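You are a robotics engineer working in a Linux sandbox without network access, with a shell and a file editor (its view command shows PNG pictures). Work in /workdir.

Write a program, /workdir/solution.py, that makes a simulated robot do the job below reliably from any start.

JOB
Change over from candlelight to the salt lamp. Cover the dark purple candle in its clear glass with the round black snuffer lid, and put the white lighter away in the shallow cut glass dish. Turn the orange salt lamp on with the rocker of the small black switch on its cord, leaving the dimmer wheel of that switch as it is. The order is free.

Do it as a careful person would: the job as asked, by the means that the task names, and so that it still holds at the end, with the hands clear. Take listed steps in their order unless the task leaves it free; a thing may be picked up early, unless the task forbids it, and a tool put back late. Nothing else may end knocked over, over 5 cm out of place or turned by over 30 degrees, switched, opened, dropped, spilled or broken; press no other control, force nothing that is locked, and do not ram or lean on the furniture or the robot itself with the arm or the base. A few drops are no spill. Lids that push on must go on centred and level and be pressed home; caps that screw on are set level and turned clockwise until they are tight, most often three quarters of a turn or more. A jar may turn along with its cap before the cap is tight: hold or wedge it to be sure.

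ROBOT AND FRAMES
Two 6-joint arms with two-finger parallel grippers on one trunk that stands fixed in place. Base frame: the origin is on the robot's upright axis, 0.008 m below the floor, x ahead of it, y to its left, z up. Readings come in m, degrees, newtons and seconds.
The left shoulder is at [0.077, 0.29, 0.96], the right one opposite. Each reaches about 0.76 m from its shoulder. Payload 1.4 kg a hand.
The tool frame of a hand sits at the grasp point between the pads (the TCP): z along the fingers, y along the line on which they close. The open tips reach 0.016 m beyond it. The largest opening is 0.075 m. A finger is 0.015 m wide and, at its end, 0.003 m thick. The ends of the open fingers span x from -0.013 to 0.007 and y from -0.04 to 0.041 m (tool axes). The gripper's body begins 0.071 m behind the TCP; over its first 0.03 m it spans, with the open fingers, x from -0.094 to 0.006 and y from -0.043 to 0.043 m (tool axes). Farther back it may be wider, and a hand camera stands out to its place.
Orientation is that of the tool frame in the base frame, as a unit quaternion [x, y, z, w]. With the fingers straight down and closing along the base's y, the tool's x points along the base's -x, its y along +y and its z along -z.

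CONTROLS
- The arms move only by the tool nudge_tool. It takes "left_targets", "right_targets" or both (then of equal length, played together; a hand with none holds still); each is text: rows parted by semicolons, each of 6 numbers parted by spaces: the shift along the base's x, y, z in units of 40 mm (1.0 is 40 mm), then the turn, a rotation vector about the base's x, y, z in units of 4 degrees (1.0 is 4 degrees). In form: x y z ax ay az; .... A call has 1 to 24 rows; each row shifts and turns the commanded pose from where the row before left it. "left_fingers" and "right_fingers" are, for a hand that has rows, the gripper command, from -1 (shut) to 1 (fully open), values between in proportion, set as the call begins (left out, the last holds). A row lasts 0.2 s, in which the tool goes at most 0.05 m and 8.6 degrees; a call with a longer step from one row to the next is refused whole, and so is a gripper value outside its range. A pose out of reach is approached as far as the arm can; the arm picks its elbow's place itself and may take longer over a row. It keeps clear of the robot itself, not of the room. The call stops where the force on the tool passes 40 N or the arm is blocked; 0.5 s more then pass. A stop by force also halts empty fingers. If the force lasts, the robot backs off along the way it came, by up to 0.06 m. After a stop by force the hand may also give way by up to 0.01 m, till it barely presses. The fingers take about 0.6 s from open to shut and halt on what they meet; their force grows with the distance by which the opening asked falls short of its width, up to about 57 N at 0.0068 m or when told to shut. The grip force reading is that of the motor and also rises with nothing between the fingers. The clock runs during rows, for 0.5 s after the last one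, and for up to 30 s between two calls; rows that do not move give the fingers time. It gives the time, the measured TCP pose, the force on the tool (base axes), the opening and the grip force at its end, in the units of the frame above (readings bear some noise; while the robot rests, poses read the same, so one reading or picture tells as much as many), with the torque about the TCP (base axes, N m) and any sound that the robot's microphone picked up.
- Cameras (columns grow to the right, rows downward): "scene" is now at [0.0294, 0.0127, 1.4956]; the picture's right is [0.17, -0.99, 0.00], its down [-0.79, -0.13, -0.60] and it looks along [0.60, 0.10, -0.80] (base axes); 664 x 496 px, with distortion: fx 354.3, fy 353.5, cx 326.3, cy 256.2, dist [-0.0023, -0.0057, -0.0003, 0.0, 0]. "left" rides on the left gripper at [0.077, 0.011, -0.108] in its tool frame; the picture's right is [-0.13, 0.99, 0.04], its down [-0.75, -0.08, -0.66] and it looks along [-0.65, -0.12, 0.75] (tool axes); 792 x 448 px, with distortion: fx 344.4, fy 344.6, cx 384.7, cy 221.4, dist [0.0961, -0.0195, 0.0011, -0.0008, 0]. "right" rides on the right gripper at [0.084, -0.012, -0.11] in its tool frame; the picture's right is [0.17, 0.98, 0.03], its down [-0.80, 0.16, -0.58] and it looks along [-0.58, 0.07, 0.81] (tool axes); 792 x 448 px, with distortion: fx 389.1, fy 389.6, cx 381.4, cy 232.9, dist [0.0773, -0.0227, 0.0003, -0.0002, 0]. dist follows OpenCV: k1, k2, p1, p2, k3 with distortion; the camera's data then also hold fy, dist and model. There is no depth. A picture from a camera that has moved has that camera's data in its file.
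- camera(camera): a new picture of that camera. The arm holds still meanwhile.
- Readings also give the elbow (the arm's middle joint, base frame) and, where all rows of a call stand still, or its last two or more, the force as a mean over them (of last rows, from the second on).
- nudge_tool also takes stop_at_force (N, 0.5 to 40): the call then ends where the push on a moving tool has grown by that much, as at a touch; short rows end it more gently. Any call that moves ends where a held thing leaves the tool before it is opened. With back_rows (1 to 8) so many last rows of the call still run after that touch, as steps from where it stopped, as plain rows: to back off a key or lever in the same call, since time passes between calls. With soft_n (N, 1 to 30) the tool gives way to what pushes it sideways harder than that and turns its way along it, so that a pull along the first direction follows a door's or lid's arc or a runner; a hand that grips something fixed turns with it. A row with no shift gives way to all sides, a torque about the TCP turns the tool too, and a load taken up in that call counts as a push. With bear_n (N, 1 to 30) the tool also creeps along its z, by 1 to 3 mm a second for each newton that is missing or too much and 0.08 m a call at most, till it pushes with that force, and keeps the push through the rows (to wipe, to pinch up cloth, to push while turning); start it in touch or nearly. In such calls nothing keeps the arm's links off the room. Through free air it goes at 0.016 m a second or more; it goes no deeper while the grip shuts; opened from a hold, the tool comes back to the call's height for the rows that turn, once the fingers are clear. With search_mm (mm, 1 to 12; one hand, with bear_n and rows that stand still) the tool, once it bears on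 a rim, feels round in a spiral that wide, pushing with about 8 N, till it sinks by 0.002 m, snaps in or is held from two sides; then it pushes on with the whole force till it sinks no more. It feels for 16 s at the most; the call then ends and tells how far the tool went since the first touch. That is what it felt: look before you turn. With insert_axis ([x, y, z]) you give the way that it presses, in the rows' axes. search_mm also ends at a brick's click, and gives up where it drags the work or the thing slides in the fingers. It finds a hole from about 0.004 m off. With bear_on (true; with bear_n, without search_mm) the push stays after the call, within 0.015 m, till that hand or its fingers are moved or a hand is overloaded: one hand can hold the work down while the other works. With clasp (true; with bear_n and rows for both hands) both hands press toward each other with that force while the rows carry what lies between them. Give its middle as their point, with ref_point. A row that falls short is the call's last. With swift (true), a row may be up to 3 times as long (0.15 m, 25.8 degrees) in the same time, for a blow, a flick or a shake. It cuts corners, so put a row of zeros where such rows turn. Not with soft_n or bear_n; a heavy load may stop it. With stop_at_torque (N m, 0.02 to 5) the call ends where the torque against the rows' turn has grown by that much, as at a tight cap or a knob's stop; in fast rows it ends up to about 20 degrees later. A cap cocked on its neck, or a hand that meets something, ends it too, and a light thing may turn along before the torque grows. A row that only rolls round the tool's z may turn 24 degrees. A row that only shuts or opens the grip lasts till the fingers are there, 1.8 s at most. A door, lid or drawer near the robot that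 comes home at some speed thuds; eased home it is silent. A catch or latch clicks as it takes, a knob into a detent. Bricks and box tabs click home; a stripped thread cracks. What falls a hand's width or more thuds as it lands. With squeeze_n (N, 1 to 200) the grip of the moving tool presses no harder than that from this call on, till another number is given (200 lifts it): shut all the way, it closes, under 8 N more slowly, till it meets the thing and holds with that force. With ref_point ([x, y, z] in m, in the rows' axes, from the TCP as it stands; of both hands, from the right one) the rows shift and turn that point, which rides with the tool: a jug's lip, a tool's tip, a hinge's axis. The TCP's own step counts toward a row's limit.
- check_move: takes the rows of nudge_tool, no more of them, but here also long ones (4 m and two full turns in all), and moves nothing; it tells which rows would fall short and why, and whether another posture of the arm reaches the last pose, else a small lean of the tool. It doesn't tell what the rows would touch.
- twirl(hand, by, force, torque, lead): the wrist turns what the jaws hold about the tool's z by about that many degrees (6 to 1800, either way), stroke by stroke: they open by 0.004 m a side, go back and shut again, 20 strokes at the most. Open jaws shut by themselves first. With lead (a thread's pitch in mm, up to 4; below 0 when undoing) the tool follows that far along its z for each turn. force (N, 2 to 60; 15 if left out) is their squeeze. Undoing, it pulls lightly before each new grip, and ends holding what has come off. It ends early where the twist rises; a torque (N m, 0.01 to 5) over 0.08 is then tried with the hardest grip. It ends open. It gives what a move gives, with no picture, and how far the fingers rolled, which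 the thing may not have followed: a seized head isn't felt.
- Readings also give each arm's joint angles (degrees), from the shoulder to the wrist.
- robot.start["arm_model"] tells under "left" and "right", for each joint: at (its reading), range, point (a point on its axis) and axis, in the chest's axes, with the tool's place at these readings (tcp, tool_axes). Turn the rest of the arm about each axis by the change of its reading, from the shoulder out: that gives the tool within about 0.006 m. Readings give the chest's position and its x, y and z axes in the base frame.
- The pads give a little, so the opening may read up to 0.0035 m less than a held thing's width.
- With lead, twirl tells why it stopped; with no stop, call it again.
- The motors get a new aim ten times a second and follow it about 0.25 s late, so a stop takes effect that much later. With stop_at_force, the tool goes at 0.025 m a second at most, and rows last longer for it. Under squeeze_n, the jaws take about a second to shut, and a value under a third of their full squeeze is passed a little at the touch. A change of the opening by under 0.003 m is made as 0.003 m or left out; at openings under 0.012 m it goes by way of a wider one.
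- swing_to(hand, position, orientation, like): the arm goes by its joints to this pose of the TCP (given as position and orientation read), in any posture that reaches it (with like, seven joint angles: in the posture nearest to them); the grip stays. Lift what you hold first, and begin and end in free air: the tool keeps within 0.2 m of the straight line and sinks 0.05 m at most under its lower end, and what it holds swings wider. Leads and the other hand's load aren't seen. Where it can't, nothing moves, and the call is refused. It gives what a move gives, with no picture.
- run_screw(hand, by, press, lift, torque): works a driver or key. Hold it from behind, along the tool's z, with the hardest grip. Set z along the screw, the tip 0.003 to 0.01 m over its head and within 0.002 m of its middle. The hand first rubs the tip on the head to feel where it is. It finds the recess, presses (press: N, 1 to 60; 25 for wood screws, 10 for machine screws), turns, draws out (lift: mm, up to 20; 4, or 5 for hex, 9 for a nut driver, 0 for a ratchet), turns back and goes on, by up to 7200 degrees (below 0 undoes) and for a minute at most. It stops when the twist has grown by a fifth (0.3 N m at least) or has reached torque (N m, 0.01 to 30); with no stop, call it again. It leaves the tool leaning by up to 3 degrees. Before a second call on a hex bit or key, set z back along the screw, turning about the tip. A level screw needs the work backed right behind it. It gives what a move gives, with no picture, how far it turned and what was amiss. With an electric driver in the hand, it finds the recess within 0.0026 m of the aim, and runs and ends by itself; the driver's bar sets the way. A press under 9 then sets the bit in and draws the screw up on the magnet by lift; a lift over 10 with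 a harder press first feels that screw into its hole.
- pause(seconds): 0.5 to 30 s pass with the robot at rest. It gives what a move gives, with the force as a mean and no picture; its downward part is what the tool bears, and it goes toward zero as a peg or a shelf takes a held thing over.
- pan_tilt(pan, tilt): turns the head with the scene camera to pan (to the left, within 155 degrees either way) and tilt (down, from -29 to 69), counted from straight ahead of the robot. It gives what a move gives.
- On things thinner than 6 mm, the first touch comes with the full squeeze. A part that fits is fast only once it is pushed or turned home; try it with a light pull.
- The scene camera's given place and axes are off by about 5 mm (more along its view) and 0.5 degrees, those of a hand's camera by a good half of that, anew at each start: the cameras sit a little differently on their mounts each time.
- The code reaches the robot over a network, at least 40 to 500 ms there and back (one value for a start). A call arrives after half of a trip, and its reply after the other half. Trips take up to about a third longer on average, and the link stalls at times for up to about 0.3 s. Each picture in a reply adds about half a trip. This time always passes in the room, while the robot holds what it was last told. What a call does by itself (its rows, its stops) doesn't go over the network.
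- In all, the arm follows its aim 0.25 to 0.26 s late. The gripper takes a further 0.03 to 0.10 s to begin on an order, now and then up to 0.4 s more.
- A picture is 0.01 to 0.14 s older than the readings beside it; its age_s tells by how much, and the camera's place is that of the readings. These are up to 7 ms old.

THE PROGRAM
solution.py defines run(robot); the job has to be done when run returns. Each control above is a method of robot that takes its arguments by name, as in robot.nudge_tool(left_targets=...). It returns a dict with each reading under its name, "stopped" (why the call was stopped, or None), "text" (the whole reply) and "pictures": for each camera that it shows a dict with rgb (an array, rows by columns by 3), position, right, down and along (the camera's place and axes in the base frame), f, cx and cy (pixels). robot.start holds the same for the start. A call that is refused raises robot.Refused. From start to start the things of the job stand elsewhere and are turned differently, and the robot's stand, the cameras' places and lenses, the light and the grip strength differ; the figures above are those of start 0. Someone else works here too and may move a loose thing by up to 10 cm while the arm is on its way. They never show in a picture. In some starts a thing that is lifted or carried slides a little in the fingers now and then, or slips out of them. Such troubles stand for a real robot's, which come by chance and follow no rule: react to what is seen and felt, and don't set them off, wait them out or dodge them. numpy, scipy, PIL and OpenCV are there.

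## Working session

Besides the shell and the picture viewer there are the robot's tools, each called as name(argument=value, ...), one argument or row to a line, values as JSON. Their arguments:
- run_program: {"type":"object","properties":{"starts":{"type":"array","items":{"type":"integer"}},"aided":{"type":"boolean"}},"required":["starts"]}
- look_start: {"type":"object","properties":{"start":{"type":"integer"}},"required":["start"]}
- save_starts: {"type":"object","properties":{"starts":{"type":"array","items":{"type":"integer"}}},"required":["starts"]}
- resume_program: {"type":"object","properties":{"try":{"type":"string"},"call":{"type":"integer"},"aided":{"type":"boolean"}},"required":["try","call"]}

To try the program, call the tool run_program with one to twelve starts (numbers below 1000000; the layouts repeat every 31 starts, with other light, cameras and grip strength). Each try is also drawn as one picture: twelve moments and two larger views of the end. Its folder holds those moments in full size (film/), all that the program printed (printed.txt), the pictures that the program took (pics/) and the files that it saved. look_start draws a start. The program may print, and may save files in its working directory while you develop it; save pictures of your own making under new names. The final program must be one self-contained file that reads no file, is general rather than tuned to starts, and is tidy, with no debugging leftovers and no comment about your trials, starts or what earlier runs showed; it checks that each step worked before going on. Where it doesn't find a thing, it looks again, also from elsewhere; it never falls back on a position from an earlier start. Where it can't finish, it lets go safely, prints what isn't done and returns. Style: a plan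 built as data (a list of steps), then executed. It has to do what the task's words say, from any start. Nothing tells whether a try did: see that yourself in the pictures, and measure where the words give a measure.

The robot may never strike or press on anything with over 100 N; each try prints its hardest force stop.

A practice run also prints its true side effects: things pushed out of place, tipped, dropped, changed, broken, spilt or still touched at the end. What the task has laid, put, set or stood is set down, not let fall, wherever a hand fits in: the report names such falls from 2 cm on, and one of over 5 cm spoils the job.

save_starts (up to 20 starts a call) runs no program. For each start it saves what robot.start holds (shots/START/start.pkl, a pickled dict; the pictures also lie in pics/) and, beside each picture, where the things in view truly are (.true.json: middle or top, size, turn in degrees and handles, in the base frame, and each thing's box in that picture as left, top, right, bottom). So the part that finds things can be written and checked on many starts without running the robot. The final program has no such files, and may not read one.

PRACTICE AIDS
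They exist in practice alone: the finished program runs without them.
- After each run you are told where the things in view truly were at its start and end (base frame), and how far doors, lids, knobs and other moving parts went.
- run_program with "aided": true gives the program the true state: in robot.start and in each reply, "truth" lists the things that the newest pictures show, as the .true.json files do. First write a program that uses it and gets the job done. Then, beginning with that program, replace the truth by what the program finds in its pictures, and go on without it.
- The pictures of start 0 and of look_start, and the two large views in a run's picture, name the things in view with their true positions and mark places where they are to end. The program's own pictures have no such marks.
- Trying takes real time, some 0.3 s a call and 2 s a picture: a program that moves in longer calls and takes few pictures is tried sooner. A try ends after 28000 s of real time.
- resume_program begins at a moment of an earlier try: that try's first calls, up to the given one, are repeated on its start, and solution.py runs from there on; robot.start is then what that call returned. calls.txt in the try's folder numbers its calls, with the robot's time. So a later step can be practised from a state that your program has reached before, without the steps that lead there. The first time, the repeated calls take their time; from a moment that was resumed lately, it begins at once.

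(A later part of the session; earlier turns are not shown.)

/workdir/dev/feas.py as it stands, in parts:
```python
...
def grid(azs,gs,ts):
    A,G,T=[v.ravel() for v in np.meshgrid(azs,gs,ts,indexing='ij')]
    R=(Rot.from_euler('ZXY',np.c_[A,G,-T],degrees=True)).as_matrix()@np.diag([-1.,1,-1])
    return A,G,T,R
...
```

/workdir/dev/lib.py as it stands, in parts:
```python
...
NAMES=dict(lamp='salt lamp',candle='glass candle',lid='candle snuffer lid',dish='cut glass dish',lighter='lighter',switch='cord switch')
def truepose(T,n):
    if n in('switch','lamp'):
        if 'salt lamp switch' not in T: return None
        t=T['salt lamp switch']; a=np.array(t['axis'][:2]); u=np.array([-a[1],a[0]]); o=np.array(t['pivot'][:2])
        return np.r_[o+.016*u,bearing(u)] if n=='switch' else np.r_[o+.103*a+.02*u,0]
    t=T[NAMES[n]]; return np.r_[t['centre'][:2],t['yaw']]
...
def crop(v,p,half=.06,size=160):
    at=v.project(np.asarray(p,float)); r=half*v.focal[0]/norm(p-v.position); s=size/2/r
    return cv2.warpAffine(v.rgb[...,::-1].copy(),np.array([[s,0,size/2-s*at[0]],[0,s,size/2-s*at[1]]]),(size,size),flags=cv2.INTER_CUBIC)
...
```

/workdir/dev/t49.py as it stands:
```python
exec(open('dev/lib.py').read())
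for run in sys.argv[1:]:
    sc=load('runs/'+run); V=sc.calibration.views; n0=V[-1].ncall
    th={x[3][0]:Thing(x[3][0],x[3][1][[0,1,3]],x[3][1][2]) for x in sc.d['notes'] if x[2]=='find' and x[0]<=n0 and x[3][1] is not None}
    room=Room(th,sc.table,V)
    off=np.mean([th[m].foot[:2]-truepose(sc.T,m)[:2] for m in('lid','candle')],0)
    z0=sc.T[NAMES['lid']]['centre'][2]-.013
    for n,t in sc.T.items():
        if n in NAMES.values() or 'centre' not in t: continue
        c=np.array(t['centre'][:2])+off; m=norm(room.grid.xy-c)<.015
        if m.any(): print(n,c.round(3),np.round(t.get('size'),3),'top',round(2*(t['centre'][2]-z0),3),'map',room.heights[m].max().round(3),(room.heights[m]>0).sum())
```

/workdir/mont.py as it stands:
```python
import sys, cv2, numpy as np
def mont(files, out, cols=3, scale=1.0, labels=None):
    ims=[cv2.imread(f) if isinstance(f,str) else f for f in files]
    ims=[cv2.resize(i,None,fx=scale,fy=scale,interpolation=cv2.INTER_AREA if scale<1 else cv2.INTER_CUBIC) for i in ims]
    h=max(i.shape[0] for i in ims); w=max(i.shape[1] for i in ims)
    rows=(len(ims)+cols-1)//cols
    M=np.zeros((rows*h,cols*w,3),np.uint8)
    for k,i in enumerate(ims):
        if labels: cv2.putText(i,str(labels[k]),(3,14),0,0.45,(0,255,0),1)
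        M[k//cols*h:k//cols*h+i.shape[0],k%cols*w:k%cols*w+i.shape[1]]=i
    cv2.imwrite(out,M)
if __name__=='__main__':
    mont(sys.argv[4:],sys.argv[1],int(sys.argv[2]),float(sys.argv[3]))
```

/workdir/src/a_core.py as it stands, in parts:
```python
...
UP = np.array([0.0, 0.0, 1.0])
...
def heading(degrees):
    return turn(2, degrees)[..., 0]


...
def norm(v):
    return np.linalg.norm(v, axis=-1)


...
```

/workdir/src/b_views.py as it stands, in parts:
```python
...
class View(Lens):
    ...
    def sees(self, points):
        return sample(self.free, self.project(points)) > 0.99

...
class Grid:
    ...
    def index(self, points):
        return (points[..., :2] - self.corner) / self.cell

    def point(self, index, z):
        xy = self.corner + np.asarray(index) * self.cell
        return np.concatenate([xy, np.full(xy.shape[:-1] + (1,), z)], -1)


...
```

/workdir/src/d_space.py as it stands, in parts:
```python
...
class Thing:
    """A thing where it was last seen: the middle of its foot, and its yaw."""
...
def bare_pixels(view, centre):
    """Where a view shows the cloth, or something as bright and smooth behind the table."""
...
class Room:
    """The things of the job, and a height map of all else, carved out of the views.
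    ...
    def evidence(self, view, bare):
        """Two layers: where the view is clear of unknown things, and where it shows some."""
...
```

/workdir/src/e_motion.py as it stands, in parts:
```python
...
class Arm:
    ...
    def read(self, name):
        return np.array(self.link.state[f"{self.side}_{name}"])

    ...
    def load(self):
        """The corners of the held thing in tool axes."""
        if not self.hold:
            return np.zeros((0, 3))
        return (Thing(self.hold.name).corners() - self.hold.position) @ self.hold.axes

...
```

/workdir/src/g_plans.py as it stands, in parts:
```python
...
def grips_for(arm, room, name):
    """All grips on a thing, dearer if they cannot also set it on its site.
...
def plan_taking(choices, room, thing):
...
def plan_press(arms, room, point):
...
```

```bash
cd /workdir && sed -i "s/np.round(t.get('size'),3)/t.get('size')/" dev/t49.py && python3 dev/t49.py 032_start140; cat runs/032_start140/printed.txt | cut -c1-400 | head; python3 - <<'E'
import pickle,numpy as np
d=pickle.load(open('/workdir/runs/032_start140/log.pkl','rb'))
last={}
for i,r in enumerate(d['log']):
    for t in r.get('truth') or []:
        if 'centre' in t:
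            c=np.array(t['centre'])
            if t['name'] in last and np.linalg.norm(c-last[t['name']])>.0015 and t['name']!='lighter' and i<150: print(i,t['name'],c,t.get('tilt'))
            last[t['name']]=c
for n in d['notes']:
    if 122<=n[0]<=147: print(n[0],n[2],n[3])
E
```

```text
lipstick cap [0.522 0.168] [0.022, 0.022, 0.046] top 0.098 map 0.08 26
lipstick [0.522 0.168] [0.02, 0.02, 0.066] top 0.066 map 0.08 26
palette lid [0.585 0.246] None top 0.02 map 0.064 29
eyeshadow palette [0.585 0.246] [0.105, 0.062, 0.008] top 0.008 map 0.064 29
eyeshadow pot lid [0.669 0.241] [0.045, 0.045, 0.011] top 0.04 map 0.056 25
eyeshadow pot [0.669 0.241] [0.044, 0.043, 0.021] top 0.02 map 0.056 25
lighter button [0.707 0.07 ] None top 0.01 map 0.0 0
dimmer dial [ 0.708 -0.182] None top 0.036 map 0.0 0
makeup sponge [0.723 0.126] None top 0.038 map 0.048 29
salt lamp switch [ 0.729 -0.205] None top 0.028 map 0.0 0
nail polish cap [0.72  0.186] [0.024, 0.024, 0.02] top 0.074 map 0.064 29
salt lamp lead [ 0.778 -0.212] None top 0.01 map 0.0 0
cotton swab [0.797 0.049] [0.069, 0.005, 0.005] top 0.062 map 0.216 29
glass lid [0.799 0.041] [0.092, 0.092, 0.044] top 0.14 map 0.216 29
cotton pad [0.799 0.041] [0.043, 0.043, 0.004] top 0.056 map 0.216 29
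Setback: the fingers do not hold the lid
0 lipstick cap [0.522 0.125 0.814] 0
0 lipstick cap [0.525 0.168 0.814] 0
0 lipstick [0.522 0.125 0.798] 0
0 lipstick [0.525 0.168 0.798] 0
1 lipstick cap [0.522 0.125 0.814] 0
1 lipstick [0.522 0.125 0.798] 0
1 lipstick cap [0.475 0.192 0.814] 0
1 lipstick cap [0.525 0.168 0.814] 0
1 lipstick [0.475 0.192 0.798] 0
1 lipstick [0.525 0.168 0.798] 0
7 lipstick cap [0.522 0.125 0.814] 0
7 lipstick [0.522 0.125 0.798] 0
7 lipstick cap [0.525 0.168 0.814] 0
7 lipstick cap [0.475 0.192 0.814] 0
7 lipstick [0.525 0.168 0.798] 0
7 lipstick [0.475 0.192 0.798] 0
8 lipstick cap [0.522 0.125 0.814] 0
8 lipstick [0.522 0.125 0.798] 0
8 lipstick cap [0.525 0.168 0.814] 0
8 lipstick cap [0.475 0.192 0.814] 0
8 lipstick [0.525 0.168 0.798] 0
8 lipstick [0.475 0.192 0.798] 0
9 lipstick cap [0.522 0.125 0.814] 0
9 lipstick cap [0.475 0.192 0.814] 0
9 lipstick [0.522 0.125 0.798] 0
9 lipstick cap [0.525 0.168 0.814] 0
10 lipstick cap [0.522 0.125 0.814] 0
10 lipstick cap [0.475 0.192 0.814] 0
10 lipstick cap [0.525 0.168 0.814] 0
11 lipstick cap [0.522 0.125 0.814] 0
11 lipstick cap [0.475 0.192 0.814] 0
11 lipstick cap [0.525 0.168 0.814] 0
11 lipstick [0.475 0.192 0.798] 0
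11 lipstick [0.525 0.168 0.798] 0
12 lipstick cap [0.522 0.125 0.814] 0
12 lipstick cap [0.475 0.192 0.814] 0
12 lipstick cap [0.525 0.168 0.814] 0
12 lipstick [0.522 0.125 0.798] 0
12 lipstick [0.475 0.192 0.798] 0
12 lipstick [0.525 0.168 0.798] 0
13 lipstick cap [0.475 0.192 0.814] 0
13 lipstick [0.475 0.192 0.798] 0
13 lipstick cap [0.525 0.168 0.814] 0
13 lipstick cap [0.522 0.125 0.814] 0
13 lipstick [0.525 0.168 0.798] 0
13 lipstick [0.522 0.125 0.798] 0
14 lipstick cap [0.475 0.192 0.814] 0
14 lipstick [0.475 0.192 0.798] 0
14 lipstick cap [0.525 0.168 0.814] 0
14 lipstick cap [0.522 0.125 0.814] 0
14 lipstick [0.525 0.168 0.798] 0
14 lipstick [0.522 0.125 0.798] 0
15 lipstick cap [0.475 0.192 0.814] 0
15 lipstick cap [0.525 0.168 0.814] 0
15 lipstick cap [0.522 0.125 0.814] 0
15 lipstick [0.475 0.192 0.798] 0
15 lipstick [0.525 0.168 0.798] 0
15 lipstick [0.522 0.125 0.798] 0
16 lipstick cap [0.475 0.192 0.814] 0
16 lipstick cap [0.525 0.168 0.814] 0
16 lipstick cap [0.522 0.125 0.814] 0
16 lipstick [0.475 0.192 0.798] 0
16 lipstick [0.525 0.168 0.798] 0
16 lipstick [0.522 0.125 0.798] 0
17 lipstick cap [0.475 0.192 0.814] 0
17 lipstick cap [0.525 0.168 0.814] 0
17 lipstick cap [0.522 0.125 0.814] 0
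18 lipstick cap [0.475 0.192 0.814] 0
18 lipstick cap [0.525 0.168 0.814] 0
18 lipstick cap [0.522 0.125 0.814] 0
19 lipstick cap [0.525 0.168 0.814] 0
19 lipstick cap [0.475 0.192 0.814] 0
19 lipstick [0.525 0.168 0.798] 0
19 lipstick [0.475 0.192 0.798] 0
20 lipstick cap [0.522 0.125 0.814] 0
20 lipstick cap [0.525 0.168 0.814] 0
20 lipstick [0.522 0.125 0.798] 0
20 lipstick cap [0.475 0.192 0.814] 0
20 lipstick [0.525 0.168 0.798] 0
20 lipstick [0.475 0.192 0.798] 0
21 lipstick cap [0.525 0.168 0.814] 0
22 lipstick cap [0.475 0.192 0.814] 0
23 lipstick cap [0.522 0.125 0.814] 0
23 lipstick cap [0.475 0.192 0.814] 0
23 lipstick [0.522 0.125 0.798] 0
23 lipstick [0.475 0.192 0.798] 0
23 lipstick cap [0.525 0.168 0.814] 0
24 lipstick cap [0.522 0.125 0.814] 0
24 lipstick [0.522 0.125 0.798] 0
24 lipstick cap [0.525 0.168 0.814] 0
24 lipstick cap [0.475 0.192 0.814] 0
24 lipstick [0.525 0.168 0.798] 0
24 lipstick [0.475 0.192 0.798] 0
25 lipstick cap [0.522 0.125 0.814] 0
25 lipstick [0.522 0.125 0.798] 0
25 lipstick cap [0.525 0.168 0.814] 0
25 lipstick cap [0.475 0.192 0.814] 0
25 lipstick [0.525 0.168 0.798] 0
25 lipstick [0.475 0.192 0.798] 0
26 lipstick cap [0.522 0.125 0.814] 0
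27 lipstick cap [0.475 0.192 0.814] 0
27 lipstick cap [0.522 0.125 0.814] 0
28 lipstick cap [0.475 0.192 0.814] 0
30 lipstick cap [0.522 0.125 0.814] 0
30 lipstick [0.522 0.125 0.798] 0
30 lipstick cap [0.525 0.168 0.814] 0
30 lipstick cap [0.475 0.192 0.814] 0
30 lipstick [0.525 0.168 0.798] 0
30 lipstick [0.475 0.192 0.798] 0
31 lipstick cap [0.522 0.125 0.814] 0
31 lipstick [0.522 0.125 0.798] 0
31 lipstick cap [0.525 0.168 0.814] 0
31 lipstick cap [0.475 0.192 0.814] 0
31 lipstick [0.525 0.168 0.798] 0
31 lipstick [0.475 0.192 0.798] 0
32 lipstick cap [0.522 0.125 0.814] 0
32 lipstick [0.522 0.125 0.798] 0
32 lipstick cap [0.475 0.192 0.814] 0
32 lipstick cap [0.525 0.168 0.814] 0
32 lipstick [0.475 0.192 0.798] 0
32 lipstick [0.525 0.168 0.798] 0
33 lipstick cap [0.522 0.125 0.814] 0
33 lipstick [0.522 0.125 0.798] 0
33 lipstick cap [0.475 0.192 0.814] 0
33 lipstick cap [0.525 0.168 0.814] 0
33 lipstick [0.475 0.192 0.798] 0
33 lipstick [0.525 0.168 0.798] 0
34 lipstick cap [0.475 0.192 0.814] 0
34 lipstick [0.475 0.192 0.798] 0
36 lipstick cap [0.522 0.125 0.814] 0
36 lipstick cap [0.475 0.192 0.814] 0
36 lipstick cap [0.525 0.168 0.814] 0
36 lipstick [0.522 0.125 0.798] 0
36 lipstick [0.475 0.192 0.798] 0
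36 lipstick [0.525 0.168 0.798] 0
37 lipstick cap [0.522 0.125 0.814] 0
37 lipstick cap [0.475 0.192 0.814] 0
37 lipstick cap [0.525 0.168 0.814] 0
37 lipstick [0.522 0.125 0.798] 0
37 lipstick [0.475 0.192 0.798] 0
37 lipstick [0.525 0.168 0.798] 0
38 cotton swab [0.801 0.034 0.799] 34
38 cotton swab [0.804 0.033 0.796] 0
38 cotton swab [0.802 0.041 0.801] 1
38 cotton swab [0.801 0.044 0.796] 10
39 cotton swab [0.805 0.028 0.796] 2
39 cotton swab [0.801 0.034 0.799] 34
39 cotton swab [0.804 0.033 0.796] 0
39 cotton swab [0.802 0.041 0.801] 1
39 cotton swab [0.801 0.044 0.796] 10
40 lipstick cap [0.522 0.125 0.814] 0
40 lipstick [0.522 0.125 0.798] 0
40 lipstick cap [0.525 0.168 0.814] 0
40 lipstick [0.525 0.168 0.798] 0
40 cotton swab [0.801 0.034 0.799] 34
41 lipstick cap [0.522 0.125 0.814] 0
41 lipstick [0.522 0.125 0.798] 0
41 lipstick cap [0.525 0.168 0.814] 0
41 lipstick [0.525 0.168 0.798] 0
42 lipstick cap [0.522 0.125 0.814] 0
42 lipstick cap [0.525 0.168 0.814] 0
42 lipstick [0.522 0.125 0.798] 0
42 lipstick [0.525 0.168 0.798] 0
42 lipstick cap [0.475 0.192 0.814] 0
42 lipstick [0.475 0.192 0.798] 0
43 lipstick cap [0.522 0.125 0.814] 0
43 lipstick cap [0.525 0.168 0.814] 0
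43 lipstick [0.522 0.125 0.798] 0
43 lipstick [0.525 0.168 0.798] 0
43 lipstick cap [0.475 0.192 0.814] 0
43 lipstick [0.475 0.192 0.798] 0
45 lipstick cap [0.522 0.125 0.814] 0
45 lipstick [0.522 0.125 0.798] 0
45 lipstick cap [0.525 0.168 0.814] 0
45 lipstick [0.525 0.168 0.798] 0
45 lipstick cap [0.475 0.192 0.814] 0
45 lipstick [0.475 0.192 0.798] 0
46 lipstick cap [0.522 0.125 0.814] 0
46 lipstick [0.522 0.125 0.798] 0
46 lipstick cap [0.525 0.168 0.814] 0
46 lipstick [0.525 0.168 0.798] 0
46 lipstick cap [0.475 0.192 0.814] 0
46 lipstick [0.475 0.192 0.798] 0
47 lipstick cap [0.522 0.125 0.814] 0
47 lipstick [0.522 0.125 0.798] 0
47 lipstick cap [0.525 0.168 0.814] 0
47 lipstick [0.525 0.168 0.798] 0
47 lipstick cap [0.475 0.192 0.814] 0
47 lipstick [0.475 0.192 0.798] 0
48 lipstick cap [0.522 0.125 0.814] 0
48 lipstick [0.522 0.125 0.798] 0
48 lipstick cap [0.525 0.168 0.814] 0
48 lipstick [0.525 0.168 0.798] 0
48 lipstick cap [0.475 0.192 0.814] 0
48 lipstick [0.475 0.192 0.798] 0
49 lipstick cap [0.522 0.125 0.814] 0
49 lipstick [0.522 0.125 0.798] 0
49 lipstick cap [0.525 0.168 0.814] 0
49 lipstick [0.525 0.168 0.798] 0
49 cotton swab [0.802 0.041 0.801] 1
49 cotton swab [0.798 0.054 0.796] 4
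49 cotton swab [0.8   0.049 0.796] 0
50 lipstick cap [0.522 0.125 0.814] 0
50 lipstick [0.522 0.125 0.798] 0
50 lipstick cap [0.525 0.168 0.814] 0
50 lipstick [0.525 0.168 0.798] 0
50 cotton swab [0.801 0.034 0.799] 34
50 cotton swab [0.802 0.041 0.801] 1
50 cotton swab [0.798 0.054 0.796] 4
50 cotton swab [0.8   0.049 0.796] 0
51 lipstick cap [0.522 0.125 0.814] 0
51 lipstick [0.522 0.125 0.798] 0
51 lipstick cap [0.525 0.168 0.814] 0
51 lipstick [0.525 0.168 0.798] 0
51 cotton swab [0.801 0.034 0.799] 34
51 cotton swab [0.802 0.041 0.801] 1
51 cotton swab [0.798 0.054 0.796] 4
51 cotton swab [0.8   0.049 0.796] 0
52 lipstick [0.475 0.192 0.798] 0
52 lipstick [0.525 0.168 0.798] 0
52 lipstick cap [0.522 0.125 0.814] 0
52 lipstick [0.522 0.125 0.798] 0
53 lipstick [0.475 0.192 0.798] 0
55 lipstick [0.522 0.125 0.798] 0
55 lipstick cap [0.525 0.168 0.814] 0
55 lipstick [0.525 0.168 0.798] 0
55 lipstick [0.475 0.192 0.798] 0
56 cotton swab [0.801 0.034 0.799] 34
56 cotton swab [0.802 0.041 0.801] 1
56 cotton swab [0.8   0.049 0.796] 0
56 cotton swab [0.798 0.054 0.796] 4
56 cotton swab [0.801 0.044 0.796] 10
56 cotton swab [0.803 0.048 0.799] 27
56 cotton swab [0.805 0.028 0.796] 2
57 lipstick cap [0.522 0.125 0.814] 0
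57 lipstick [0.522 0.125 0.798] 0
67 lighter button [0.73  0.062 0.771] None
68 lighter button [0.722 0.057 0.798] None
69 lighter button [0.511 0.01  0.813] None
69 lipstick cap [0.525 0.168 0.814] 0
69 lipstick [0.525 0.168 0.798] 0
69 lipstick cap [0.475 0.192 0.814] 0
69 lipstick [0.475 0.192 0.798] 0
70 lipstick cap [0.522 0.125 0.814] 0
70 lipstick [0.522 0.125 0.798] 0
70 lipstick cap [0.525 0.168 0.814] 0
70 lipstick [0.525 0.168 0.798] 0
70 lipstick cap [0.475 0.192 0.814] 0
70 lipstick [0.475 0.192 0.798] 0
71 lipstick cap [0.522 0.125 0.814] 0
71 lipstick [0.522 0.125 0.798] 0
71 lipstick cap [0.525 0.168 0.814] 0
71 lipstick [0.525 0.168 0.798] 0
71 lipstick cap [0.475 0.192 0.814] 0
71 lipstick [0.475 0.192 0.798] 0
72 lighter button [0.544 0.033 0.83 ] None
72 lipstick cap [0.522 0.125 0.814] 0
72 lipstick [0.522 0.125 0.798] 0
72 lipstick cap [0.525 0.168 0.814] 0
72 lipstick [0.525 0.168 0.798] 0
72 lipstick cap [0.475 0.192 0.814] 0
72 lipstick [0.475 0.192 0.798] 0
73 lighter button [0.549 0.036 0.829] None
73 lipstick cap [0.522 0.125 0.814] 0
73 lipstick [0.522 0.125 0.798] 0
73 lipstick cap [0.525 0.168 0.814] 0
73 lipstick [0.525 0.168 0.798] 0
73 lipstick cap [0.475 0.192 0.814] 0
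73 lipstick [0.475 0.192 0.798] 0
74 lighter button [0.547 0.035 0.812] None
74 lipstick cap [0.522 0.125 0.814] 0
74 lipstick [0.522 0.125 0.798] 0
74 lipstick cap [0.525 0.168 0.814] 0
74 lipstick [0.525 0.168 0.798] 0
74 lipstick cap [0.475 0.192 0.814] 0
74 lipstick [0.475 0.192 0.798] 0
75 lighter button [0.547 0.035 0.804] None
75 lipstick cap [0.522 0.125 0.814] 0
75 lipstick [0.522 0.125 0.798] 0
75 lipstick cap [0.525 0.168 0.814] 0
75 lipstick [0.525 0.168 0.798] 0
75 lipstick cap [0.475 0.192 0.814] 0
75 lipstick [0.475 0.192 0.798] 0
76 lighter button [0.546 0.036 0.793] None
76 lipstick cap [0.522 0.125 0.814] 0
76 lipstick [0.522 0.125 0.798] 0
76 lipstick cap [0.525 0.168 0.814] 0
76 lipstick [0.525 0.168 0.798] 0
76 lipstick cap [0.475 0.192 0.814] 0
76 lipstick [0.475 0.192 0.798] 0
77 lighter button [0.549 0.037 0.79 ] None
77 lipstick cap [0.522 0.125 0.814] 0
77 lipstick [0.522 0.125 0.798] 0
77 lipstick cap [0.525 0.168 0.814] 0
77 lipstick [0.525 0.168 0.798] 0
77 lipstick cap [0.475 0.192 0.814] 0
77 lipstick [0.475 0.192 0.798] 0
78 cut glass dish [0.538 0.009 0.776] 0
78 lighter button [0.55  0.039 0.79 ] None
78 lipstick cap [0.522 0.125 0.814] 0
78 lipstick [0.522 0.125 0.798] 0
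78 lipstick cap [0.525 0.168 0.814] 0
78 lipstick [0.525 0.168 0.798] 0
78 lipstick cap [0.475 0.192 0.814] 0
78 lipstick [0.475 0.192 0.798] 0
79 lipstick cap [0.522 0.125 0.814] 0
79 lipstick [0.522 0.125 0.798] 0
79 lipstick cap [0.525 0.168 0.814] 0
79 lipstick [0.525 0.168 0.798] 0
79 lipstick cap [0.475 0.192 0.814] 0
79 lipstick [0.475 0.192 0.798] 0
80 lighter button [0.539 0.033 0.79 ] None
80 lipstick cap [0.522 0.125 0.814] 0
80 lipstick [0.522 0.125 0.798] 0
80 lipstick cap [0.525 0.168 0.814] 0
80 lipstick [0.525 0.168 0.798] 0
80 lipstick cap [0.475 0.192 0.814] 0
80 lipstick [0.475 0.192 0.798] 0
81 lighter button [0.542 0.035 0.792] None
81 lipstick cap [0.522 0.125 0.814] 0
81 lipstick [0.522 0.125 0.798] 0
81 lipstick cap [0.525 0.168 0.814] 0
81 lipstick [0.525 0.168 0.798] 0
81 lipstick cap [0.475 0.192 0.814] 0
81 lipstick [0.475 0.192 0.798] 0
82 lighter button [0.545 0.036 0.793] None
82 lipstick cap [0.522 0.125 0.814] 0
82 lipstick [0.522 0.125 0.798] 0
82 lipstick cap [0.525 0.168 0.814] 0
82 lipstick [0.525 0.168 0.798] 0
82 lipstick cap [0.475 0.192 0.814] 0
82 lipstick [0.475 0.192 0.798] 0
83 lighter button [0.547 0.037 0.79 ] None
83 lipstick cap [0.522 0.125 0.814] 0
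83 lipstick [0.522 0.125 0.798] 0
83 lipstick cap [0.525 0.168 0.814] 0
83 lipstick [0.525 0.168 0.798] 0
83 lipstick cap [0.475 0.192 0.814] 0
83 lipstick [0.475 0.192 0.798] 0
84 lipstick cap [0.522 0.125 0.814] 0
84 lipstick [0.522 0.125 0.798] 0
84 lipstick cap [0.525 0.168 0.814] 0
84 lipstick [0.525 0.168 0.798] 0
84 lipstick cap [0.475 0.192 0.814] 0
84 lipstick [0.475 0.192 0.798] 0
85 lighter button [0.548 0.034 0.782] None
85 lipstick cap [0.522 0.125 0.814] 0
85 lipstick [0.522 0.125 0.798] 0
85 lipstick cap [0.525 0.168 0.814] 0
85 lipstick [0.525 0.168 0.798] 0
85 lipstick cap [0.475 0.192 0.814] 0
85 lipstick [0.475 0.192 0.798] 0
86 cut glass dish [0.533 0.005 0.776] 0
86 lighter button [0.545 0.029 0.782] None
86 lipstick cap [0.522 0.125 0.814] 0
86 lipstick [0.522 0.125 0.798] 0
86 lipstick cap [0.525 0.168 0.814] 0
86 lipstick [0.525 0.168 0.798] 0
86 lipstick cap [0.475 0.192 0.814] 0
86 lipstick [0.475 0.192 0.798] 0
87 lipstick cap [0.522 0.125 0.814] 0
87 lipstick [0.522 0.125 0.798] 0
87 lipstick cap [0.525 0.168 0.814] 0
87 lipstick [0.525 0.168 0.798] 0
87 lipstick cap [0.475 0.192 0.814] 0
87 lipstick [0.475 0.192 0.798] 0
88 lipstick cap [0.522 0.125 0.814] 0
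88 lipstick [0.522 0.125 0.798] 0
88 lipstick cap [0.525 0.168 0.814] 0
88 lipstick [0.525 0.168 0.798] 0
88 lipstick cap [0.475 0.192 0.814] 0
88 lipstick [0.475 0.192 0.798] 0
89 lipstick cap [0.522 0.125 0.814] 0
89 lipstick [0.522 0.125 0.798] 0
89 lipstick cap [0.525 0.168 0.814] 0
89 lipstick [0.525 0.168 0.798] 0
89 lipstick cap [0.475 0.192 0.814] 0
89 lipstick [0.475 0.192 0.798] 0
90 lipstick cap [0.522 0.125 0.814] 0
90 lipstick [0.522 0.125 0.798] 0
90 lipstick cap [0.525 0.168 0.814] 0
90 lipstick [0.525 0.168 0.798] 0
90 lipstick cap [0.475 0.192 0.814] 0
90 lipstick [0.475 0.192 0.798] 0
91 lipstick cap [0.522 0.125 0.814] 0
91 lipstick [0.522 0.125 0.798] 0
91 lipstick cap [0.525 0.168 0.814] 0
91 lipstick [0.525 0.168 0.798] 0
91 lipstick cap [0.475 0.192 0.814] 0
91 lipstick [0.475 0.192 0.798] 0
91 cotton swab [0.801 0.034 0.799] 34
91 cotton swab [0.802 0.041 0.801] 1
92 lipstick cap [0.522 0.125 0.814] 0
92 lipstick [0.522 0.125 0.798] 0
92 lipstick cap [0.525 0.168 0.814] 0
92 lipstick [0.525 0.168 0.798] 0
92 lipstick cap [0.475 0.192 0.814] 0
92 lipstick [0.475 0.192 0.798] 0
93 lipstick cap [0.522 0.125 0.814] 0
93 lipstick [0.522 0.125 0.798] 0
93 lipstick cap [0.525 0.168 0.814] 0
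93 lipstick [0.525 0.168 0.798] 0
93 lipstick cap [0.475 0.192 0.814] 0
93 lipstick [0.475 0.192 0.798] 0
94 lipstick cap [0.522 0.125 0.814] 0
94 lipstick [0.522 0.125 0.798] 0
94 lipstick cap [0.525 0.168 0.814] 0
94 lipstick [0.525 0.168 0.798] 0
94 lipstick cap [0.475 0.192 0.814] 0
94 lipstick [0.475 0.192 0.798] 0
95 lipstick cap [0.522 0.125 0.814] 0
95 lipstick [0.522 0.125 0.798] 0
95 lipstick cap [0.525 0.168 0.814] 0
95 lipstick [0.525 0.168 0.798] 0
95 lipstick cap [0.475 0.192 0.814] 0
95 lipstick [0.475 0.192 0.798] 0
96 lipstick cap [0.522 0.125 0.814] 0
96 lipstick [0.522 0.125 0.798] 0
96 lipstick cap [0.525 0.168 0.814] 0
96 lipstick [0.525 0.168 0.798] 0
96 lipstick cap [0.475 0.192 0.814] 0
96 lipstick [0.475 0.192 0.798] 0
97 lipstick cap [0.522 0.125 0.814] 0
97 lipstick [0.522 0.125 0.798] 0
97 lipstick cap [0.525 0.168 0.814] 0
97 lipstick [0.525 0.168 0.798] 0
97 lipstick cap [0.475 0.192 0.814] 0
97 lipstick [0.475 0.192 0.798] 0
124 lipstick cap [0.522 0.125 0.814] 0
124 lipstick [0.522 0.125 0.798] 0
124 lipstick cap [0.525 0.168 0.814] 0
124 lipstick [0.525 0.168 0.798] 0
124 lipstick cap [0.475 0.192 0.814] 0
124 lipstick [0.475 0.192 0.798] 0
125 lipstick cap [0.522 0.125 0.814] 0
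125 lipstick [0.522 0.125 0.798] 0
125 lipstick cap [0.525 0.168 0.814] 0
125 lipstick [0.525 0.168 0.798] 0
125 lipstick cap [0.475 0.192 0.814] 0
125 lipstick [0.475 0.192 0.798] 0
126 lipstick cap [0.522 0.125 0.814] 0
126 lipstick [0.522 0.125 0.798] 0
126 lipstick cap [0.525 0.168 0.814] 0
126 lipstick [0.525 0.168 0.798] 0
126 lipstick cap [0.475 0.192 0.814] 0
126 lipstick [0.475 0.192 0.798] 0
127 lipstick cap [0.522 0.125 0.814] 0
127 lipstick [0.522 0.125 0.798] 0
127 lipstick cap [0.525 0.168 0.814] 0
127 lipstick [0.525 0.168 0.798] 0
127 lipstick cap [0.475 0.192 0.814] 0
127 lipstick [0.475 0.192 0.798] 0
128 lipstick cap [0.522 0.125 0.814] 0
128 lipstick cap [0.525 0.168 0.814] 0
128 lipstick [0.522 0.125 0.798] 0
128 lipstick [0.525 0.168 0.798] 0
128 lipstick cap [0.475 0.192 0.814] 0
128 lipstick [0.475 0.192 0.798] 0
129 lipstick cap [0.522 0.125 0.814] 0
129 lipstick cap [0.525 0.168 0.814] 0
129 lipstick [0.522 0.125 0.798] 0
129 lipstick [0.525 0.168 0.798] 0
129 lipstick cap [0.475 0.192 0.814] 0
129 lipstick [0.475 0.192 0.798] 0
130 lipstick cap [0.522 0.125 0.814] 0
130 lipstick [0.522 0.125 0.798] 0
130 lipstick cap [0.525 0.168 0.814] 0
130 lipstick [0.525 0.168 0.798] 0
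130 lipstick cap [0.475 0.192 0.814] 0
130 lipstick [0.475 0.192 0.798] 0
131 lipstick cap [0.522 0.125 0.814] 0
131 lipstick [0.522 0.125 0.798] 0
131 lipstick cap [0.525 0.168 0.814] 0
131 lipstick [0.525 0.168 0.798] 0
131 lipstick cap [0.475 0.192 0.814] 0
131 lipstick [0.475 0.192 0.798] 0
132 lipstick cap [0.522 0.125 0.814] 0
132 lipstick [0.522 0.125 0.798] 0
132 lipstick cap [0.525 0.168 0.814] 0
132 lipstick [0.525 0.168 0.798] 0
132 lipstick cap [0.475 0.192 0.814] 0
132 lipstick [0.475 0.192 0.798] 0
133 lipstick cap [0.522 0.126 0.814] 1
133 lipstick [0.522 0.126 0.798] 1
133 lipstick cap [0.525 0.168 0.814] 0
133 lipstick [0.525 0.168 0.798] 0
133 lipstick cap [0.475 0.192 0.814] 0
133 lipstick [0.475 0.192 0.798] 0
134 lipstick cap [0.522 0.126 0.814] 1
134 lipstick [0.522 0.126 0.798] 1
134 lipstick cap [0.525 0.168 0.814] 0
134 lipstick [0.525 0.168 0.798] 0
134 lipstick cap [0.475 0.192 0.814] 0
134 lipstick [0.475 0.192 0.798] 0
135 lipstick [0.519 0.123 0.798] 6
135 lipstick cap [0.518 0.122 0.815] 6
135 lipstick cap [0.525 0.168 0.814] 0
135 lipstick [0.525 0.168 0.798] 0
135 lipstick cap [0.475 0.192 0.814] 0
135 lipstick [0.475 0.192 0.798] 0
136 lipstick [0.519 0.123 0.798] 6
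136 lipstick cap [0.518 0.122 0.815] 6
136 lipstick cap [0.525 0.168 0.814] 0
136 lipstick [0.525 0.168 0.798] 0
136 lipstick cap [0.475 0.192 0.814] 0
136 lipstick [0.475 0.192 0.798] 0
137 lipstick cap [0.52  0.123 0.814] 3
137 lipstick [0.521 0.124 0.798] 3
137 lipstick cap [0.525 0.168 0.814] 0
137 lipstick [0.525 0.168 0.798] 0
137 lipstick cap [0.475 0.192 0.814] 0
137 lipstick [0.475 0.192 0.798] 0
138 lipstick cap [0.521 0.124 0.814] 1
138 lipstick [0.521 0.125 0.798] 1
138 lipstick cap [0.525 0.168 0.814] 0
138 lipstick [0.525 0.168 0.798] 0
138 lipstick cap [0.475 0.192 0.814] 0
138 lipstick [0.475 0.192 0.798] 0
139 lipstick cap [0.521 0.125 0.814] 0
139 lipstick [0.521 0.125 0.798] 0
139 lipstick cap [0.525 0.168 0.814] 0
139 lipstick [0.525 0.168 0.798] 0
139 lipstick cap [0.475 0.192 0.814] 0
139 lipstick [0.475 0.192 0.798] 0
140 lipstick [0.517 0.12  0.799] 11
140 lipstick cap [0.515 0.118 0.815] 11
140 lipstick cap [0.525 0.168 0.814] 0
140 lipstick [0.525 0.168 0.798] 0
140 lipstick cap [0.475 0.192 0.814] 0
140 lipstick [0.475 0.192 0.798] 0
141 lipstick [0.517 0.12  0.799] 11
141 lipstick cap [0.515 0.118 0.815] 11
141 lipstick cap [0.525 0.168 0.814] 0
141 lipstick [0.525 0.168 0.798] 0
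141 lipstick cap [0.475 0.192 0.814] 0
141 lipstick [0.475 0.192 0.798] 0
142 lipstick [0.518 0.121 0.799] 9
142 lipstick cap [0.516 0.119 0.815] 9
142 lipstick cap [0.525 0.168 0.814] 0
142 lipstick [0.525 0.168 0.798] 0
142 lipstick cap [0.475 0.192 0.814] 0
142 lipstick [0.475 0.192 0.798] 0
143 lipstick [0.519 0.122 0.799] 7
143 lipstick cap [0.517 0.12  0.815] 7
143 lipstick cap [0.525 0.168 0.814] 0
143 lipstick [0.525 0.168 0.798] 0
143 lipstick cap [0.475 0.192 0.814] 0
143 lipstick [0.475 0.192 0.798] 0
144 lipstick cap [0.518 0.121 0.815] 6
144 lipstick [0.519 0.122 0.798] 6
144 lipstick cap [0.525 0.168 0.814] 0
144 lipstick [0.525 0.168 0.798] 0
144 lipstick cap [0.475 0.192 0.814] 0
144 lipstick [0.475 0.192 0.798] 0
145 lipstick [0.521 0.113 0.799] 20
145 lipstick cap [0.521 0.107 0.814] 20
145 lipstick cap [0.525 0.168 0.814] 0
145 lipstick [0.525 0.168 0.798] 0
145 lipstick cap [0.475 0.192 0.814] 0
145 lipstick [0.475 0.192 0.798] 0
146 lipstick cap [0.525 0.168 0.814] 0
146 lipstick [0.525 0.168 0.798] 0
146 lipstick [0.515 0.081 0.775] 90
146 lipstick cap [0.511 0.066 0.775] 90
146 lipstick cap [0.475 0.192 0.814] 0
146 lipstick [0.475 0.192 0.798] 0
147 lipstick cap [0.525 0.168 0.814] 0
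147 lipstick [0.515 0.081 0.775] 90
147 lipstick [0.525 0.168 0.798] 0
147 lipstick cap [0.511 0.066 0.775] 90
147 lipstick cap [0.475 0.192 0.814] 0
147 lipstick [0.475 0.192 0.798] 0
148 lipstick cap [0.525 0.168 0.814] 0
148 lipstick [0.515 0.081 0.775] 90
148 lipstick [0.525 0.168 0.798] 0
148 lipstick cap [0.511 0.066 0.775] 90
148 lipstick cap [0.475 0.192 0.814] 0
148 lipstick [0.475 0.192 0.798] 0
149 lipstick cap [0.511 0.066 0.775] 90
149 lipstick [0.515 0.081 0.775] 90
149 lipstick cap [0.525 0.168 0.814] 0
149 lipstick [0.525 0.168 0.798] 0
122 sight_offset ('candle', array([-0.4,  0. , -0.3]))
122 sight_offset ('lid', array([-0.4, -0. , -0.3]))
122 sight_offset ('lighter', array([-1.2,  0.5, -0.8]))
122 plan_taking {'side': 'r', 'cost': 9.0, 'tilt': 50, 'q': array([ 43.,  76.,  39.,  17., -19.,  16.]), 'end': None}
125 follow ('right', array([0.5737, 0.1149, 0.8316]), array([-1.3, -1.5,  6.1]), array([0., 0., 0., 0., 0., 0.]))
126 sight_offset ('lid', array([ 1. , -1.8,  0.2]))
127 sight_offset ('lid', array([ 1. , -1.8,  0.2]))
128 follow ('right', array([0.5797, 0.1236, 0.8345]), array([-0.8, -1.3,  8.2]), array([0., 0., 0., 0., 0., 0.]))
129 follow ('right', array([0.5799, 0.1232, 0.8238]), array([ 0.5, -0.2, 11.4]), array([0., 0., 0., 0., 0., 0.]))
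130 follow ('right', array([0.5802, 0.1227, 0.8131]), array([0.7, 0.3, 2.8]), array([ 0. ,  0.8, -0.4, -0.1, -0. ,  0.1]))
131 follow ('right', array([0.5804, 0.1223, 0.8024]), array([-0.1,  0.9,  3. ]), array([ 0.1,  1. , -0.5,  0. , -0.2,  0.1]))
132 follow ('right', array([0.5807, 0.1218, 0.7917]), array([ 2.8,  4.5, 10.7]), array([ 0. ,  1.2, -0.6,  0. , -0.2,  0.1]))
133 follow ('right', array([0.5807, 0.1218, 0.7847]), array([ 6. ,  6. , 16.4]), array([ 0. ,  1.2, -0.6,  0. , -0.2,  0.1]))
134 follow ('right', array([0.5807, 0.1218, 0.7847]), array([ 5.1,  6.4, 15.7]), array([ 0. ,  2. , -0.1,  1.4,  0.1,  0.1]))
135 follow ('right', array([0.577 , 0.1173, 0.8117]), array([ 1.6,  3.5, -8.6]), array([ 0. ,  1.2, -0.6,  0. , -0.2,  0.1]))
136 follow ('right', array([0.577 , 0.1173, 0.8017]), array([2.9, 3.5, 1. ]), array([ 0. ,  1.2, -0.6,  0. , -0.2,  0.1]))
137 follow ('right', array([0.577 , 0.1173, 0.7917]), array([ 6. ,  6.7, 10.6]), array([ 0. ,  0.7,  0.2,  0.1, -0.3, -0.1]))
138 follow ('right', array([0.577 , 0.1173, 0.7847]), array([ 7.6,  8. , 17.6]), array([ 0. ,  0.7,  0.2,  0.1, -0.3, -0.1]))
139 follow ('right', array([0.577 , 0.1173, 0.7847]), array([ 8.4,  8.2, 17. ]), array([ 0. ,  1.5,  0.7,  1.5, -0. , -0.1]))
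140 follow ('right', array([0.5737, 0.1147, 0.8117]), array([ 0.5,  1.4, -8.1]), array([ 0. ,  0.7,  0.2,  0.1, -0.3, -0.1]))
141 follow ('right', array([0.5737, 0.1147, 0.8017]), array([0.5, 1.2, 1.2]), array([ 0. ,  0.7,  0.2,  0.1, -0.3, -0.1]))
142 follow ('right', array([0.5737, 0.1147, 0.7917]), array([ 3.6,  2.5, 11.4]), array([ 0. ,  0.8,  0.1,  0.4, -0.3, -0.2]))
143 follow ('right', array([0.5737, 0.1147, 0.7847]), array([ 5.3,  4.3, 18.1]), array([ 0. ,  0.8,  0.1,  0.4, -0.3, -0.2]))
144 follow ('right', array([0.5737, 0.1147, 0.7847]), array([ 6. ,  6.2, 17.6]), array([ 0. ,  1.5,  0.6,  1.8, -0.1, -0.2]))
145 SETBACK ('the fingers do not hold the lid',)
147 follow ('right', array([0.5737, 0.1147, 0.8347]), array([-1.7, -1.3, -9. ]), array([0., 0., 0., 0., 0., 0.]))
```

```bash
cd /workdir && cat > dev/t50.py <<'E'
exec(open('dev/lib.py').read())
sc=load('runs/'+sys.argv[1]); V=sc.calibration.views; n0=V[-1].ncall
th={x[3][0]:Thing(x[3][0],x[3][1][[0,1,3]],x[3][1][2]) for x in sc.d['notes'] if x[2]=='find' and x[0]<=n0 and x[3][1] is not None}
room=Room(th,sc.table,V)
off=np.mean([th[m].foot[:2]-truepose(sc.T,m)[:2] for m in('lid','candle')],0)
P=np.r_[np.array([float(sys.argv[2]),float(sys.argv[3])])+off,sc.table+.04]
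ims=[];ms=[]
for k,v in enumerate(V):
    b=bare_pixels(v,room.centre)
    if b is None or not v.sees(P+.02*UP): continue
    m=room.evidence(v,b); w=copy(v); w.rgb=(np.dstack([m[...,1],m[...,0],m[...,0]*0])*255).astype(np.uint8)
    a=crop(v,P,.06,110); cv2.putText(a,str(k),(2,12),0,.4,(0,255,0)); ims.append(np.vstack([a,crop(w,P,.06,110)]))
ims+=[ims[0]*0]*(-len(ims)%9)
cv2.imwrite('tmp.png',np.vstack([np.hstack(ims[i:i+9]) for i in range(0,len(ims),9)]))
E
python3 dev/t50.py 032_start140 .522 .125
```

```text
(no output)
```

View /workdir/tmp.png

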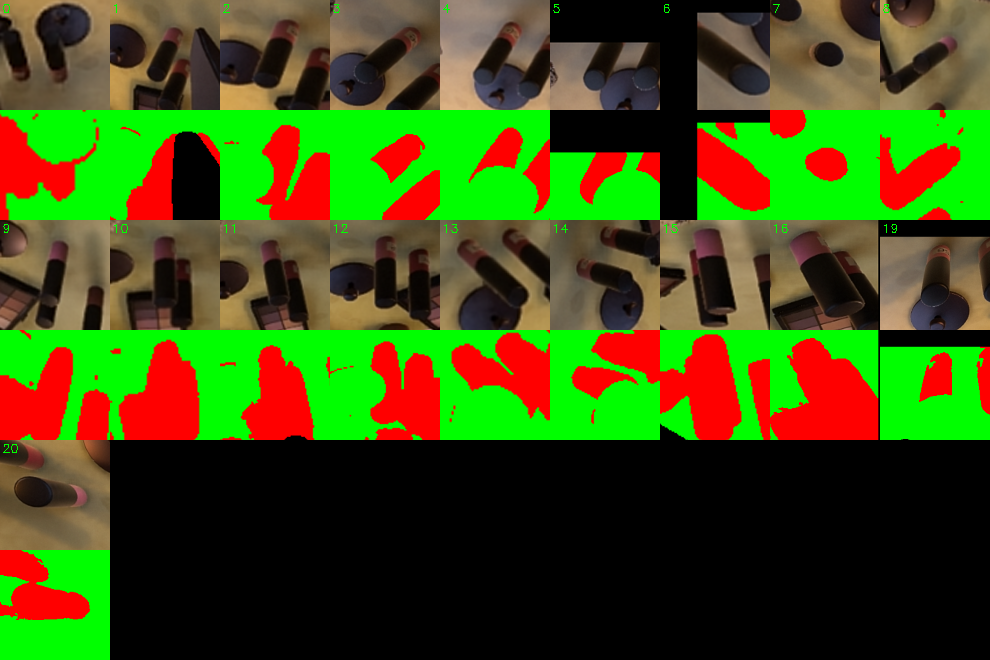

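```bash
cd /workdir && ls -d runs/02[5-9]* runs/03* | while read r; do [ -f $r/log.pkl ] && echo -n "${r#runs/} "; done; echo; cat > dev/t49.py <<'E'
exec(open('dev/lib.py').read())
def surveyed_room(sc):
    V=sc.calibration.views; n0=V[-1].ncall
    th={x[3][0]:Thing(x[3][0],x[3][1][[0,1,3]],x[3][1][2]) for x in sc.d['notes'] if x[2]=='find' and x[0]<=n0 and x[3][1] is not None}
    return Room(th,sc.table,V)
for run in [r for a in sys.argv[1:] for r in sorted(glob.glob('runs/'+a)) if glob.glob(r+'/log.pkl')]:
    sc=load(run)
    if len(sc.calibration.views)<8: continue
    try: room=surveyed_room(sc)
    except KeyError: continue
    th=room.things; n0=sc.calibration.views[-1].ncall
    off=np.mean([th[m].foot[:2]-truepose(sc.T,m)[:2] for m in('lid','candle')],0)
    z0=sc.T[NAMES['lid']]['centre'][2]-.013
    A={(t['name'],round(t['centre'][0],2),round(t['centre'][1],2)):t for r in sc.log[:n0] for t in r.get('truth') or [] if t.get('size') and t['name'] not in NAMES.values()}
    out=[]
    for (n,_,_),t in A.items():
        c=np.array(t['centre'][:2])+off; top=t['centre'][2]+t['size'][2]/2-z0
        if top<.015 or min(norm(x.foot[:2]-c) for x in th.values())>.25 or top>.3: continue
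        P=np.r_[c,sc.table+top]+np.r_[[[0,0,0]],.35*min(t['size'][:2])*heading(np.arange(0,360,60))]
        idx=np.moveaxis(room.grid.index(P)[...,::-1],-1,0)
        g=ndimage.map_coordinates(room.field,[*idx,(P[:,2]-room.table)/.005],order=1,mode='nearest').max()
        if g>.006: out.append('%s%s h%.0f gap%.0f'%(n,c.round(2),top*1000,g*1000))
    cs=[]
    for n in('lighter','lid'):
        ch={a:grips_for(a,room,n) for a in sc.workers}; cs.append(round(min(plan_taking(ch,room,th[n]).cost,99),1))
    cs.append(round(plan_press(sc.workers,room,th['switch'].point([-.022,0,.0165])).cost,1))
    print(run[5:],'L%d'%(int(run.split('start')[1])%31),'vol%.0f'%(room.heights[room.heights<.5].sum()*25),*cs,'|'.join(out)[:250],flush=True)
E
time python3 dev/t49.py '03*' '02[89]*'
```

```text
025_start17 025_start4 026_start24 026_start46 027_start17 027_start24 027_start4 027_start7 028_start0 028_start25 029_start17 029_start24 029_start9 030_start15 030_start18 030_start24 031_start126 031_start130 031_start136 031_start138 031_start140 032_start129 032_start132 032_start140 032_start144 032_start150 
030_start15 L15 vol2687 99 3.7 1.6 lipstick cap[0.45 0.04] h73 gap12|lipstick[0.45 0.04] h66 gap9|glass lid[ 0.74 -0.05] h93 gap10|black brow brush[ 0.78 -0.03] h205 gap14
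030_start18 L18 vol3449 99 3.9 2.7 glass lid[ 0.81 -0.04] h92 gap14
030_start24 L24 vol3200 99 4.4 3.3 lipstick cap[0.53 0.09] h73 gap6|glass lid[0.8  0.04] h93 gap11
031_start126 L2 vol3140 8.2 4.7 3.3 lipstick cap[0.49 0.12] h72 gap15|lipstick[0.49 0.12] h66 gap12|glass lid[0.78 0.07] h92 gap12
031_start130 L6 vol3034 7.7 4.6 3.3 glass lid[0.79 0.03] h92 gap7
031_start136 L12 vol4038 3.6 3.8 2.5 glass lid[0.77 0.05] h92 gap10
031_start138 L14 vol2942 12.0 4.3 2.6 black brow brush[0.83 0.1 ] h205 gap18|glass lid[0.78 0.1 ] h93 gap11
032_start129 L5 vol3162 10.0 3.9 3.1 glass lid[0.8  0.16] h92 gap23
032_start132 L8 vol2515 2.6 9.8 5.5 eyeshadow pot lid[0.66 0.21] h25 gap6|glass lid[0.77 0.09] h92 gap12
032_start140 L16 vol3357 9.8 9.0 2.4 lipstick cap[0.52 0.12] h72 gap18|lipstick[0.52 0.12] h66 gap15
032_start144 L20 vol3349 3.0 3.6 2.4 angled contour brush[ 0.53 -0.7 ] h167 gap6|black brow brush[ 0.52 -0.65] h205 gap11
032_start150 L26 vol3026 99 4.0 2.9 glass lid[ 0.8 -0. ] h92 gap12
028_start0 L0 vol2143 99 4.2 4.4 
028_start25 L25 vol3258 99 4.1 2.0 lipstick cap[0.44 0.19] h72 gap19|lipstick[0.44 0.19] h66 gap18|lipstick cap[0.51 0.15] h72 gap20|lipstick cap[0.51 0.21] h72 gap16|lipstick[0.51 0.15] h66 gap19|lipstick[0.51 0.21] h66 gap16|eyeshadow pot lid[0.61 0.17] h25 gap15|eyeshadow pot[0.61 
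029_start17 L17 vol3248 99 4.2 2.4 glass lid[0.79 0.14] h92 gap12|red blush brush[0.86 0.13] h159 gap8|black brow brush[0.84 0.14] h205 gap25
029_start24 L24 vol3264 99 4.4 3.4 lipstick cap[0.44 0.04] h73 gap23|lipstick cap[0.48 0.11] h73 gap25|lipstick[0.44 0.04] h66 gap22|lipstick[0.48 0.11] h66 gap23|lipstick cap[0.54 0.07] h73 gap31|lipstick[0.54 0.07] h66 gap28|eyeshadow pot lid[0.68 0.14] h25 gap13|eyeshadow pot[0.68 
029_start9 L9 vol2803 12.4 4.2 2.6 glass lid[0.78 0.03] h93 gap19|black brow brush[0.83 0.06] h205 gap15|angled contour brush[0.87 0.02] h167 gap8
real	0m38.303s
user	0m36.248s
sys	0m2.051s
```

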